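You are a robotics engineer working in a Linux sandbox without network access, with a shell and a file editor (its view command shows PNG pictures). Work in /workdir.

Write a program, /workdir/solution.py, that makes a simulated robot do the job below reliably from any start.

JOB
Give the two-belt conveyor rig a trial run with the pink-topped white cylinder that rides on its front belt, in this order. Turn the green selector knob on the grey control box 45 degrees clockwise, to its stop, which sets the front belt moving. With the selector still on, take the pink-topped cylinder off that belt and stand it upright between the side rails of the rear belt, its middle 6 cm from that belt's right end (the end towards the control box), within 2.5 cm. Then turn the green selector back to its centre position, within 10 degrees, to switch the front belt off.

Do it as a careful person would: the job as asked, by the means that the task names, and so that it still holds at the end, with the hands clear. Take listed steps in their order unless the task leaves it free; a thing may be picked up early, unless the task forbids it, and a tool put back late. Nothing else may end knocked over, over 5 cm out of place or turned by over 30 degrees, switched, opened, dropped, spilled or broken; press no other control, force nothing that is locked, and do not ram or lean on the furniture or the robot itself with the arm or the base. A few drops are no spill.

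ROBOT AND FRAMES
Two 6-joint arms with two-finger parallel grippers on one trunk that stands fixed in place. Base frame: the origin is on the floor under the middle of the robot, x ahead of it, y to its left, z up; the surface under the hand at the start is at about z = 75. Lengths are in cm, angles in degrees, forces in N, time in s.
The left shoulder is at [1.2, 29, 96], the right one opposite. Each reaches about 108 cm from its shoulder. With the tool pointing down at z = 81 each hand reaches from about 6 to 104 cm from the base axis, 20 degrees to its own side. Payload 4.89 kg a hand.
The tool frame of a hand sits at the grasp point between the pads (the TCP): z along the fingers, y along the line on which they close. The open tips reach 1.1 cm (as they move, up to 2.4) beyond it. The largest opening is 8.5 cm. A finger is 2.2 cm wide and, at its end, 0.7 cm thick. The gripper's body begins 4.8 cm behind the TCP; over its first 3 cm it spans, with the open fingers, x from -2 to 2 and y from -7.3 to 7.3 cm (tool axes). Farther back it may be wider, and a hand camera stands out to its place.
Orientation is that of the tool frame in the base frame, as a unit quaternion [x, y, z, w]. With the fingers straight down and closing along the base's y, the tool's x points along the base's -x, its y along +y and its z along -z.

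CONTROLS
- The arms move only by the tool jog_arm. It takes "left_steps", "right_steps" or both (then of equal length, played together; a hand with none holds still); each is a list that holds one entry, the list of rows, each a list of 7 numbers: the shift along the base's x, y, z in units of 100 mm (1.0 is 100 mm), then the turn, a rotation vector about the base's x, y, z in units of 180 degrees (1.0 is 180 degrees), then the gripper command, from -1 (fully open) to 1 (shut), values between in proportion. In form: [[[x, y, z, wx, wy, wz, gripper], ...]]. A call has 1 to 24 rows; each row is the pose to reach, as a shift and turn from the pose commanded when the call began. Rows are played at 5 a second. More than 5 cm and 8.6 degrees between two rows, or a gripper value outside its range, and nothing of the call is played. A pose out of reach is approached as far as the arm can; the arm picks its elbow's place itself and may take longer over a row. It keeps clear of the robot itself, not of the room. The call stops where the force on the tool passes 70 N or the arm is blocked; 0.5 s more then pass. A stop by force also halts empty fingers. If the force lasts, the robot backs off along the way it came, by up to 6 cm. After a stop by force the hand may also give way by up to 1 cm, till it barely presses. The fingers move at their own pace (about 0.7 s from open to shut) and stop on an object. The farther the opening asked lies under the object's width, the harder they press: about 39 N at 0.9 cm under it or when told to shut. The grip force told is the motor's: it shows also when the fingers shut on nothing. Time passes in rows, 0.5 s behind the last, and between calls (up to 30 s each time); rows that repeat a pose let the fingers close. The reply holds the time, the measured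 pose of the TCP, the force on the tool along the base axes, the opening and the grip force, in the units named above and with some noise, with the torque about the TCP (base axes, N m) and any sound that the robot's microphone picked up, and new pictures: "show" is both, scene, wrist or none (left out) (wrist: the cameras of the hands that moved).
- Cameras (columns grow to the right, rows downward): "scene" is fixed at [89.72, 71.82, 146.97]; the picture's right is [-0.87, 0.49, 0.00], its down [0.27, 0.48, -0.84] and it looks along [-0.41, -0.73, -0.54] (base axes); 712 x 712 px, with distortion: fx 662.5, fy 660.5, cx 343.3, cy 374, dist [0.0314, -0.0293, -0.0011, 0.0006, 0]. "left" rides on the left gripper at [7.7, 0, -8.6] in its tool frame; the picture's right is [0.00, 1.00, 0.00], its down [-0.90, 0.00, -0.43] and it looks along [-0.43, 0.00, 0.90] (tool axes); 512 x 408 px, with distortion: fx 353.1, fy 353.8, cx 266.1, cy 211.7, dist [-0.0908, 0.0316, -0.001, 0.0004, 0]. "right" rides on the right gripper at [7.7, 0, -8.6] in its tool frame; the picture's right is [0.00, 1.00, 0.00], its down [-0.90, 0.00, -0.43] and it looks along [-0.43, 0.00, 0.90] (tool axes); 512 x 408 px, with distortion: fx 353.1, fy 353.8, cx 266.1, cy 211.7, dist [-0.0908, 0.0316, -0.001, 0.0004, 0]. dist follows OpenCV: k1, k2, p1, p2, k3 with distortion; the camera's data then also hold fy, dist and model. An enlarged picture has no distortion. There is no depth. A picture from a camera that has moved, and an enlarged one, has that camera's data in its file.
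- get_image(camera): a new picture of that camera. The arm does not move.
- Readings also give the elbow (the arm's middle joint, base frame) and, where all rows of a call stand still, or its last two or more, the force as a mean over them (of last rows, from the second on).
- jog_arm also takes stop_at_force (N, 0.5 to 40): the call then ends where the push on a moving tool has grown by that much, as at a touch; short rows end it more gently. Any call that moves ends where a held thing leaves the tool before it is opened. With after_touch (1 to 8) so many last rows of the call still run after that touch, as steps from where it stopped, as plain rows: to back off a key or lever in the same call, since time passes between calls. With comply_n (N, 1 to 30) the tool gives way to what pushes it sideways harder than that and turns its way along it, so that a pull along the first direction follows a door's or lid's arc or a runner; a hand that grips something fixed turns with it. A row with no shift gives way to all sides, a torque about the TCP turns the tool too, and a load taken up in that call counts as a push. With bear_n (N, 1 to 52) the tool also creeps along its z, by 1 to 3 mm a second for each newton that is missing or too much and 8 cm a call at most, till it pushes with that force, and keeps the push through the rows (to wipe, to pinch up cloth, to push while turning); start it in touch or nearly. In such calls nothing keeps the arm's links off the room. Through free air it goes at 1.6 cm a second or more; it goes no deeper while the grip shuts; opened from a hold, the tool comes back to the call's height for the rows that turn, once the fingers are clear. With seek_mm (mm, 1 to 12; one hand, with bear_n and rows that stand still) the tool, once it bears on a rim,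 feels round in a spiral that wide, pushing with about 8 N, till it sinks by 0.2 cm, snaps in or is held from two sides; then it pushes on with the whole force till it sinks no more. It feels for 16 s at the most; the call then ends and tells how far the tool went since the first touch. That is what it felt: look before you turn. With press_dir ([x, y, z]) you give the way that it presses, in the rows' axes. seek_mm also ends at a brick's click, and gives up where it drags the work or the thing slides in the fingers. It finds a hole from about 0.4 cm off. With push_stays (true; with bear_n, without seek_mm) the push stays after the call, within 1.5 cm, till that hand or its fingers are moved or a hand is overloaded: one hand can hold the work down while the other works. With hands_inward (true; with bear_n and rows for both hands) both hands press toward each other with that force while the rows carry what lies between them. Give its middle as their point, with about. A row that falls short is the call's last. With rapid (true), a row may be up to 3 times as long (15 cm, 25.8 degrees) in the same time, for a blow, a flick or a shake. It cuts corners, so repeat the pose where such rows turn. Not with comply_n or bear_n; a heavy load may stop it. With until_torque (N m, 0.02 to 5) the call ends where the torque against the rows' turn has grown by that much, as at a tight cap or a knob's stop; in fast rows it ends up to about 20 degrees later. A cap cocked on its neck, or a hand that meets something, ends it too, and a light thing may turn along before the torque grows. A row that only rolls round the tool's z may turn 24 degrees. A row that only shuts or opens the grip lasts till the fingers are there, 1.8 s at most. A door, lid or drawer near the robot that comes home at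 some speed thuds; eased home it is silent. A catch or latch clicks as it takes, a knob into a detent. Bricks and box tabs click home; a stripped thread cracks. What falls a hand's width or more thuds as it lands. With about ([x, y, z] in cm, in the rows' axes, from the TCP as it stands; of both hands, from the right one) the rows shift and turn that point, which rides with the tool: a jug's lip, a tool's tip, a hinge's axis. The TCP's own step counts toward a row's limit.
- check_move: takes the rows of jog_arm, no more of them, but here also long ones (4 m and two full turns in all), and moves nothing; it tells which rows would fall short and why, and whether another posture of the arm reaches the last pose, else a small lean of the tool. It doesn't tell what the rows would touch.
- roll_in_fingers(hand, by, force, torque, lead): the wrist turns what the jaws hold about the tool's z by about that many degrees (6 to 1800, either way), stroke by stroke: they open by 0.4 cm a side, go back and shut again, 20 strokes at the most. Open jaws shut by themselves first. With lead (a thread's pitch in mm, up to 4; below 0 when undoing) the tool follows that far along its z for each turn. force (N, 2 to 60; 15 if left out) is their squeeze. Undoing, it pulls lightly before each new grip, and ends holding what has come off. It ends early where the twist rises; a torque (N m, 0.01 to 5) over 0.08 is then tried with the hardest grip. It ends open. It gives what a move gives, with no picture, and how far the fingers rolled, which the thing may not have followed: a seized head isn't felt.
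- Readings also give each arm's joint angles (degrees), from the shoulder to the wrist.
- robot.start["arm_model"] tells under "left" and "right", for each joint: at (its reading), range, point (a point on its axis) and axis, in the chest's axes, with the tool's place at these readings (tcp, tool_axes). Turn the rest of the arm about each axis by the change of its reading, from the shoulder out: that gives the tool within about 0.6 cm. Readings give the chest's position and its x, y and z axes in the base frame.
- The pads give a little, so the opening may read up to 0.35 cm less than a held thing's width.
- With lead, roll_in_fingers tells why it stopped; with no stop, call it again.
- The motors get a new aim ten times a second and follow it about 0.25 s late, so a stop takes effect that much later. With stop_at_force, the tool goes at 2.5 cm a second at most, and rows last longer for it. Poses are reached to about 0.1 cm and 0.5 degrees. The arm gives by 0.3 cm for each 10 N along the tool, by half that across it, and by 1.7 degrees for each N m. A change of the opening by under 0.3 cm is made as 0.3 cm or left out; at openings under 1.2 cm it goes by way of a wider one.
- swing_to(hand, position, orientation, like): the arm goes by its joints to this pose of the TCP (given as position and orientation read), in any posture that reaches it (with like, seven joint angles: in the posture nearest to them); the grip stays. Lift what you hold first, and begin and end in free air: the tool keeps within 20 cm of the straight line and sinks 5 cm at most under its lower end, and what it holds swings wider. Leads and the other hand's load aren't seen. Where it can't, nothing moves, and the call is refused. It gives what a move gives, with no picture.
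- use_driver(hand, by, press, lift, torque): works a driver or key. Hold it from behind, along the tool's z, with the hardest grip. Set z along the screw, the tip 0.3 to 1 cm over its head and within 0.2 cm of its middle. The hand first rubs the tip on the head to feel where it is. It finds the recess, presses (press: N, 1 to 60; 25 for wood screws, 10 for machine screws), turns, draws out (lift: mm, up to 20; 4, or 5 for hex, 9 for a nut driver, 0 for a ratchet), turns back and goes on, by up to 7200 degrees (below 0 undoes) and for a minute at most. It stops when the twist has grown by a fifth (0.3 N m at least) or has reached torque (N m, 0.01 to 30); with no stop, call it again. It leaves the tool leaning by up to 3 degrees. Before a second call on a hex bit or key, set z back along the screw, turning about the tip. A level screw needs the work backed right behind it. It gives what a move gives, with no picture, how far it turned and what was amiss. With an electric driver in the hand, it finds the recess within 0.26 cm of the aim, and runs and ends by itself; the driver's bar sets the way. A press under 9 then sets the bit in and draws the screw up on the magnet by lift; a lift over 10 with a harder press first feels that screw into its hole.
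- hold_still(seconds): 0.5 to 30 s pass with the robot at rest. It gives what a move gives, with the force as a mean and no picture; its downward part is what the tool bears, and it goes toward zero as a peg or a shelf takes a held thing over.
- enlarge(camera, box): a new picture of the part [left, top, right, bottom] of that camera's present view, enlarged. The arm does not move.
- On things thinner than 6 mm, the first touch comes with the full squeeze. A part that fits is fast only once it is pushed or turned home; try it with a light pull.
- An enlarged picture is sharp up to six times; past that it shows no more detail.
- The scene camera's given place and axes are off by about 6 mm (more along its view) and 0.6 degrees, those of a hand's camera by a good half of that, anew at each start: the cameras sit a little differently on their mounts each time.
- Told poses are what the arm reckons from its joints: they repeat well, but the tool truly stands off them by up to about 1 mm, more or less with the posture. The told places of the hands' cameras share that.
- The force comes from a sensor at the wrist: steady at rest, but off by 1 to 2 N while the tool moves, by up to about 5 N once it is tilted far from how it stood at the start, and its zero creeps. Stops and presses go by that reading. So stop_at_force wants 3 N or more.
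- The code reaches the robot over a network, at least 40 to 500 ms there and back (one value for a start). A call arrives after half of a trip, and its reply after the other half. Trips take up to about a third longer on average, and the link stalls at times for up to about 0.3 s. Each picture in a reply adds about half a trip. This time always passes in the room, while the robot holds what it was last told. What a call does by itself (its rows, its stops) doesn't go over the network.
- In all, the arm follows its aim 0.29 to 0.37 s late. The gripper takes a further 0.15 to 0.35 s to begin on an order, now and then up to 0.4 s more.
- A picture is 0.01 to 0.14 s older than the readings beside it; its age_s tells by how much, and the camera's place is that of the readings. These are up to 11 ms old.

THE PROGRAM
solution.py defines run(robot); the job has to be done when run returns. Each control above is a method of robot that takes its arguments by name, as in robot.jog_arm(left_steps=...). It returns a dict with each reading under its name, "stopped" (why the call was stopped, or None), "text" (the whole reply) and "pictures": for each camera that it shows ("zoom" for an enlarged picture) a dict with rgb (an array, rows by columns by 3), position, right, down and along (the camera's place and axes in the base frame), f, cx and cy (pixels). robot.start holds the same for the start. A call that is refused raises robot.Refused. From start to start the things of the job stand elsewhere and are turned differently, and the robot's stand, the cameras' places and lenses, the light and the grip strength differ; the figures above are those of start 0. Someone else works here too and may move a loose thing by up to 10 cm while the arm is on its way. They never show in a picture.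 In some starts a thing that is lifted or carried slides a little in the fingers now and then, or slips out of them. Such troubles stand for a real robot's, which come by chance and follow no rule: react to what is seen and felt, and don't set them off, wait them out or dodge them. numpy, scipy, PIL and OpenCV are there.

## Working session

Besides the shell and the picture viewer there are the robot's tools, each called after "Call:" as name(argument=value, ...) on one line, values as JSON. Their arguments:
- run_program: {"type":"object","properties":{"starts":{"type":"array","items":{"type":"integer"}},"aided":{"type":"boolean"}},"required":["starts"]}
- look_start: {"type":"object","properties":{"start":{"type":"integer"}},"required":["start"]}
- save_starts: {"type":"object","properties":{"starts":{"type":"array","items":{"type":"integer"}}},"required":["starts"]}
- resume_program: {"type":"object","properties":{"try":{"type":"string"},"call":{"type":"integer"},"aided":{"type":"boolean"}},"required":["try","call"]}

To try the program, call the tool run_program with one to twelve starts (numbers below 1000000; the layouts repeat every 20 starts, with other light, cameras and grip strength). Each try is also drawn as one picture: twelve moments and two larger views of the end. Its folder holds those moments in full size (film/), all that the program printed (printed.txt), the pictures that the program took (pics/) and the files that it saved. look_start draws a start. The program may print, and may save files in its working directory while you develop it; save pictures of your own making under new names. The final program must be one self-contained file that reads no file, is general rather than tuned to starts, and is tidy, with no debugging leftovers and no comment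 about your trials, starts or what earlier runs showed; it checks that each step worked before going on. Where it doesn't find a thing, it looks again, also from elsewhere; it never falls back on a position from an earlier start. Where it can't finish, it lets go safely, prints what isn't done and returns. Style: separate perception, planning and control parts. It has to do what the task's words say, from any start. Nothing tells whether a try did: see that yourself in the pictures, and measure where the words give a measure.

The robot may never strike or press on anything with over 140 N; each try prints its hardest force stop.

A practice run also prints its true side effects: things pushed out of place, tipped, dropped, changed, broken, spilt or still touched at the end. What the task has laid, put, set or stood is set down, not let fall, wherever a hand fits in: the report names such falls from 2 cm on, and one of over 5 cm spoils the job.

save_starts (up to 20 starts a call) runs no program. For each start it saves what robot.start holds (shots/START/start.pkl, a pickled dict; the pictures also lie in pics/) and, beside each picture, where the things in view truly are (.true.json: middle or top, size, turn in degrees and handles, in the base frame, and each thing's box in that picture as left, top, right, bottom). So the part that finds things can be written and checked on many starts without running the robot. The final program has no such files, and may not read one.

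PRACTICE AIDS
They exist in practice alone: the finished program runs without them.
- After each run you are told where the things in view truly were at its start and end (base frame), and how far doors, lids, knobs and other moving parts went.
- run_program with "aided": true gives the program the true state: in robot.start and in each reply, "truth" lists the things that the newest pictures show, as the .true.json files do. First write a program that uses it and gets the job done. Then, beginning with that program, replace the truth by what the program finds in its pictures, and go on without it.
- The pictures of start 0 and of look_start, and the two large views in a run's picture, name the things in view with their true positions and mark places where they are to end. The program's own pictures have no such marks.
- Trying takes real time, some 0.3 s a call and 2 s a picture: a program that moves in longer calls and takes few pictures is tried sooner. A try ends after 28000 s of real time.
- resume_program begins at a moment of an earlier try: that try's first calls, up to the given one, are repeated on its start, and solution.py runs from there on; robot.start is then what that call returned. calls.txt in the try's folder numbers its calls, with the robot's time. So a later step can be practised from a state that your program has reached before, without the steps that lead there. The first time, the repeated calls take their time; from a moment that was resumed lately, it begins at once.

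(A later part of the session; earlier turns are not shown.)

View /tmp/s45.png

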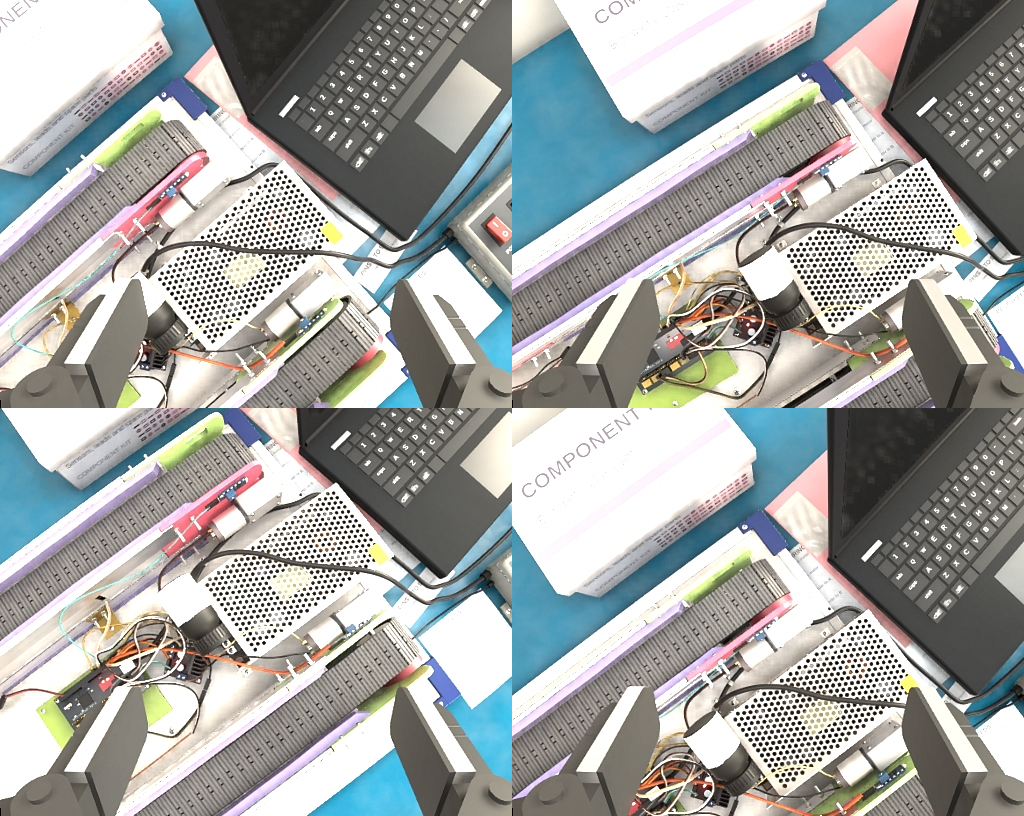

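```bash
cd /workdir && cat evala.py && cat evald.py && cat data.py && cat expo.py
```

```text
import time,sys,collections
from multiprocessing import Pool
exec(open('src/1_head.py').read()+open('src/2_perception.py').read())
from data import *
cv2.setNumThreads(1)
def blue(p):
    im=cv2.imread(p)[:,:,::-1].astype(np.float32); h=cv2.cvtColor(im/255,cv2.COLOR_RGB2HSV)
    return np.median(im[(abs(h[...,0]-198)<18)&(h[...,1]>.45)],0)[2]
MODES={'plain':(None,(1,1,1),0,0),'bright':(240,(1,1,1),0,0),'bwarm':(230,(1.1,1.03,.95),.8,2),'bcool':(250,(.92,1,1.06),.8,2),'vbright':(280,(1,1,1),0,0),'dark':(68,(1,1,1),0,3),'dwarm':(68,(1.1,1,.92),1.2,2),'dcool':(70,(.9,1,1.08),1.2,2)}
def aug(p,mode):
    d=load(p); tgt,cast,bl,nz=MODES[mode]
    if tgt:
        g=tgt/blue(os.path.dirname(p)+'/000_'+p.split('_')[-1]); im=d['rgb'].astype(np.float32)*g*np.array(cast,np.float32)
        if bl: im=cv2.GaussianBlur(im,(0,0),bl)
        d['rgb']=np.clip(im+np.random.default_rng(1).normal(0,nz,im.shape),0,255).astype(np.uint8)
    return View(d)
import os
def job(a):
    (n,f),mode=a; sel,goal,_=layout(n); cyl=np.array([sel[0]+10.35,sel[1]+23.8,90.1]); V=lambda k:aug(f[k],mode); o={}
    for k in ('survey','knob0'):
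        s=spot_selector(V(k)); o['sel_'+k]=s and flat_distance(s.top,sel)
    m={k:measure_bar(V(k),sel+[.3,-.2,0]) for k in ('knob+','knob-','check_on','check_off')}
    o['bar']=flat_distance((m['knob+'][0]+m['knob-'][0])/2,sel) if m['knob+'] and m['knob-'] else None
    o['barang']=abs(m['knob+'][1]+m['knob-'][1])/2 if m['knob+'] and m['knob-'] else None
    o['on']=m['check_on'] and abs(m['check_on'][1]+45); o['off']=m['check_off'] and abs(m['check_off'][1])
    for k in ('belt','flip','hover','hover2','around','grip'):
        s=find_spot(V(k),90.1) if k=='belt' else find_spot(V(k),90.1,cyl,20 if k=='flip' else 12); o['spot_'+k]=s and flat_distance(s.middle,cyl)
    e=spot_rear_end(V('belt'),Selector(sel,1.0)); o['rough']=e and flat_distance(e.goal(),goal); o['roughx']=e and (e.goal()-goal)[0]; o['roughyx']=e and (e.goal()-goal)[1]
    for k in ('goalview1','goalview2'):
        e=measure_rear_end(V(k),BeltEnd(goal+[.5,-6,0],1.)); o[k]=e and flat_distance(e.goal(),goal); o[k+'x']=e and (e.goal()-goal)[0]; o[k+'h']=e and abs(e.heading)
    return n,mode,o
if __name__=='__main__':
    R=Pool(os.cpu_count()).map(job,list(product(list(aided_runs()),MODES)))
    print(' '*12,*[f'{m:>12s}' for m in MODES])
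    for k in R[0][2]:
        row=[]
        for m in MODES:
            v=[o[k] for n,mm,o in R if mm==m]; g=[x for x in v if x is not None]
            row.append(f'{len(v)-len(g):4d}x {(np.mean(g) if k[-1]=="x" else max(g)) if g else 0:6.2f}')
        print(f'{k:12s}',*row)
    import pickle; pickle.dump(R,open('/tmp/R.pkl','wb'))
import time
exec(open('src/1_head.py').read()+open('src/2_perception.py').read())
from data import *
for n,j,b,a,c,u in drops():
    top=c+3.7*u; near=c+[2,-3,0]
    for tag,fs in (('after',a),('before',b)):
        V=[View(load(p)) for p in fs]; t=time.time()
        s=find_standing(V,near); t1=time.time(); l,r=find_lying(V,near)
        print(n,tag,'upright' if u[2]>.5 else 'lying',s and (s.top-top).round(2),'| lying',round(r,2),(l.top-3.7*l.axis-c).round(2),round(np.degrees(np.arccos(l.axis@u)),1),round(t1-t,1),round(time.time()-t1,1))
import glob,re,json,numpy as np
from geo import load
def layout(n):
    T={}
    for c in ('scene','left','right'):
        for t in json.load(open(f'/workdir/shots/{n%20}/pics/000_{c}.true.json'))['things']: T[t['name']]=t
    return np.array(T['front belt selector']['centre']),np.array(T['rear belt right end']['top']),np.array(T['pink-topped cylinder']['centre'])
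TAGS=['park','survey','knob0','knob+','knob-','check_on','after_on','belt','flip','goalview1','goalview2','hover','hover2','around','grip','lift','carry1','carry2','carry3','set','open','up','check_off','after_off']
def aided_runs():
    for d in sorted(glob.glob('/workdir/runs/00[56]_start*')):
        n=int(d.split('start')[1]); f=sorted(glob.glob(d+'/pics/*left.png')+glob.glob(d+'/pics/*right.png'))[2:]
        assert len(f)==len(TAGS),(d,len(f))
        yield n,dict(zip(TAGS,f))
def drops():
    for d in sorted(glob.glob('/workdir/runs/008_start*')):
        try: j=json.load(open(d+'/drop.json'))
        except FileNotFoundError: continue
        f=sorted(glob.glob(d+f'/pics/*{j["hand"]}.png'))
        after=f[-4:]; pos=lambda p:load(p)['position']
        before=[min(f[:-4],key=lambda q:np.linalg.norm(pos(q)-pos(p))) for p in after]
        c=np.array(j['pink-topped cylinder']['centre']); a=np.array(j['pink-spot cap']['centre'])-c
        yield d[-2:],j,before,after,c,a/np.linalg.norm(a)
import glob,cv2,numpy as np,json
from sheet import sheet
from geo import *
from data import layout
S=[]
for d in sorted(glob.glob('shots/*'))+sorted(glob.glob('runs/00[78]_*')):
    n=int(d.split('/')[1].split('start')[-1])
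    for c in ('left','right'):
        p=f'{d}/pics/000_{c}.png'; im=cv2.imread(p)[:,:,::-1].astype(float)
        hsv=cv2.cvtColor((im/255).astype(np.float32),cv2.COLOR_RGB2HSV)
        blue=(abs(hsv[...,0]-198)<18)&(hsv[...,1]>.45)
        t=np.median(im[blue],0) if blue.sum()>3000 else np.zeros(3)
        g=im.mean(2); noise=np.median(np.abs(g-cv2.medianBlur(g.astype(np.float32),3)))
        S.append((n,c,p,t,(im.min(2)>245).mean(),g.mean(),noise))
for c in ('left','right'):
    A=sorted([s for s in S if s[1]==c],key=lambda s:s[3][2])
    print(c,'table blue pct',np.percentile([s[3][2] for s in A],[0,5,25,50,75,95,100]))
    for s in A[:6]+A[-8:]: print('  ',s[0],s[3],round(s[4],2),round(s[5]),round(s[6],1))
    print(' cast g/b',[(s[0],round(s[3][1]/max(s[3][2],1),2)) for s in (lambda B:B[:3]+B[-3:])(sorted(A,key=lambda s:s[3][1]/max(s[3][2],1)))])
    sheet([s[2] for s in A[:4]+A[-6:]],5,.6,f'/tmp/e_{c}.png')
a=np.vstack([cv2.imread('/tmp/e_left.png'),cv2.imread('/tmp/e_right.png')]); cv2.imwrite('/tmp/a.png',a)
```

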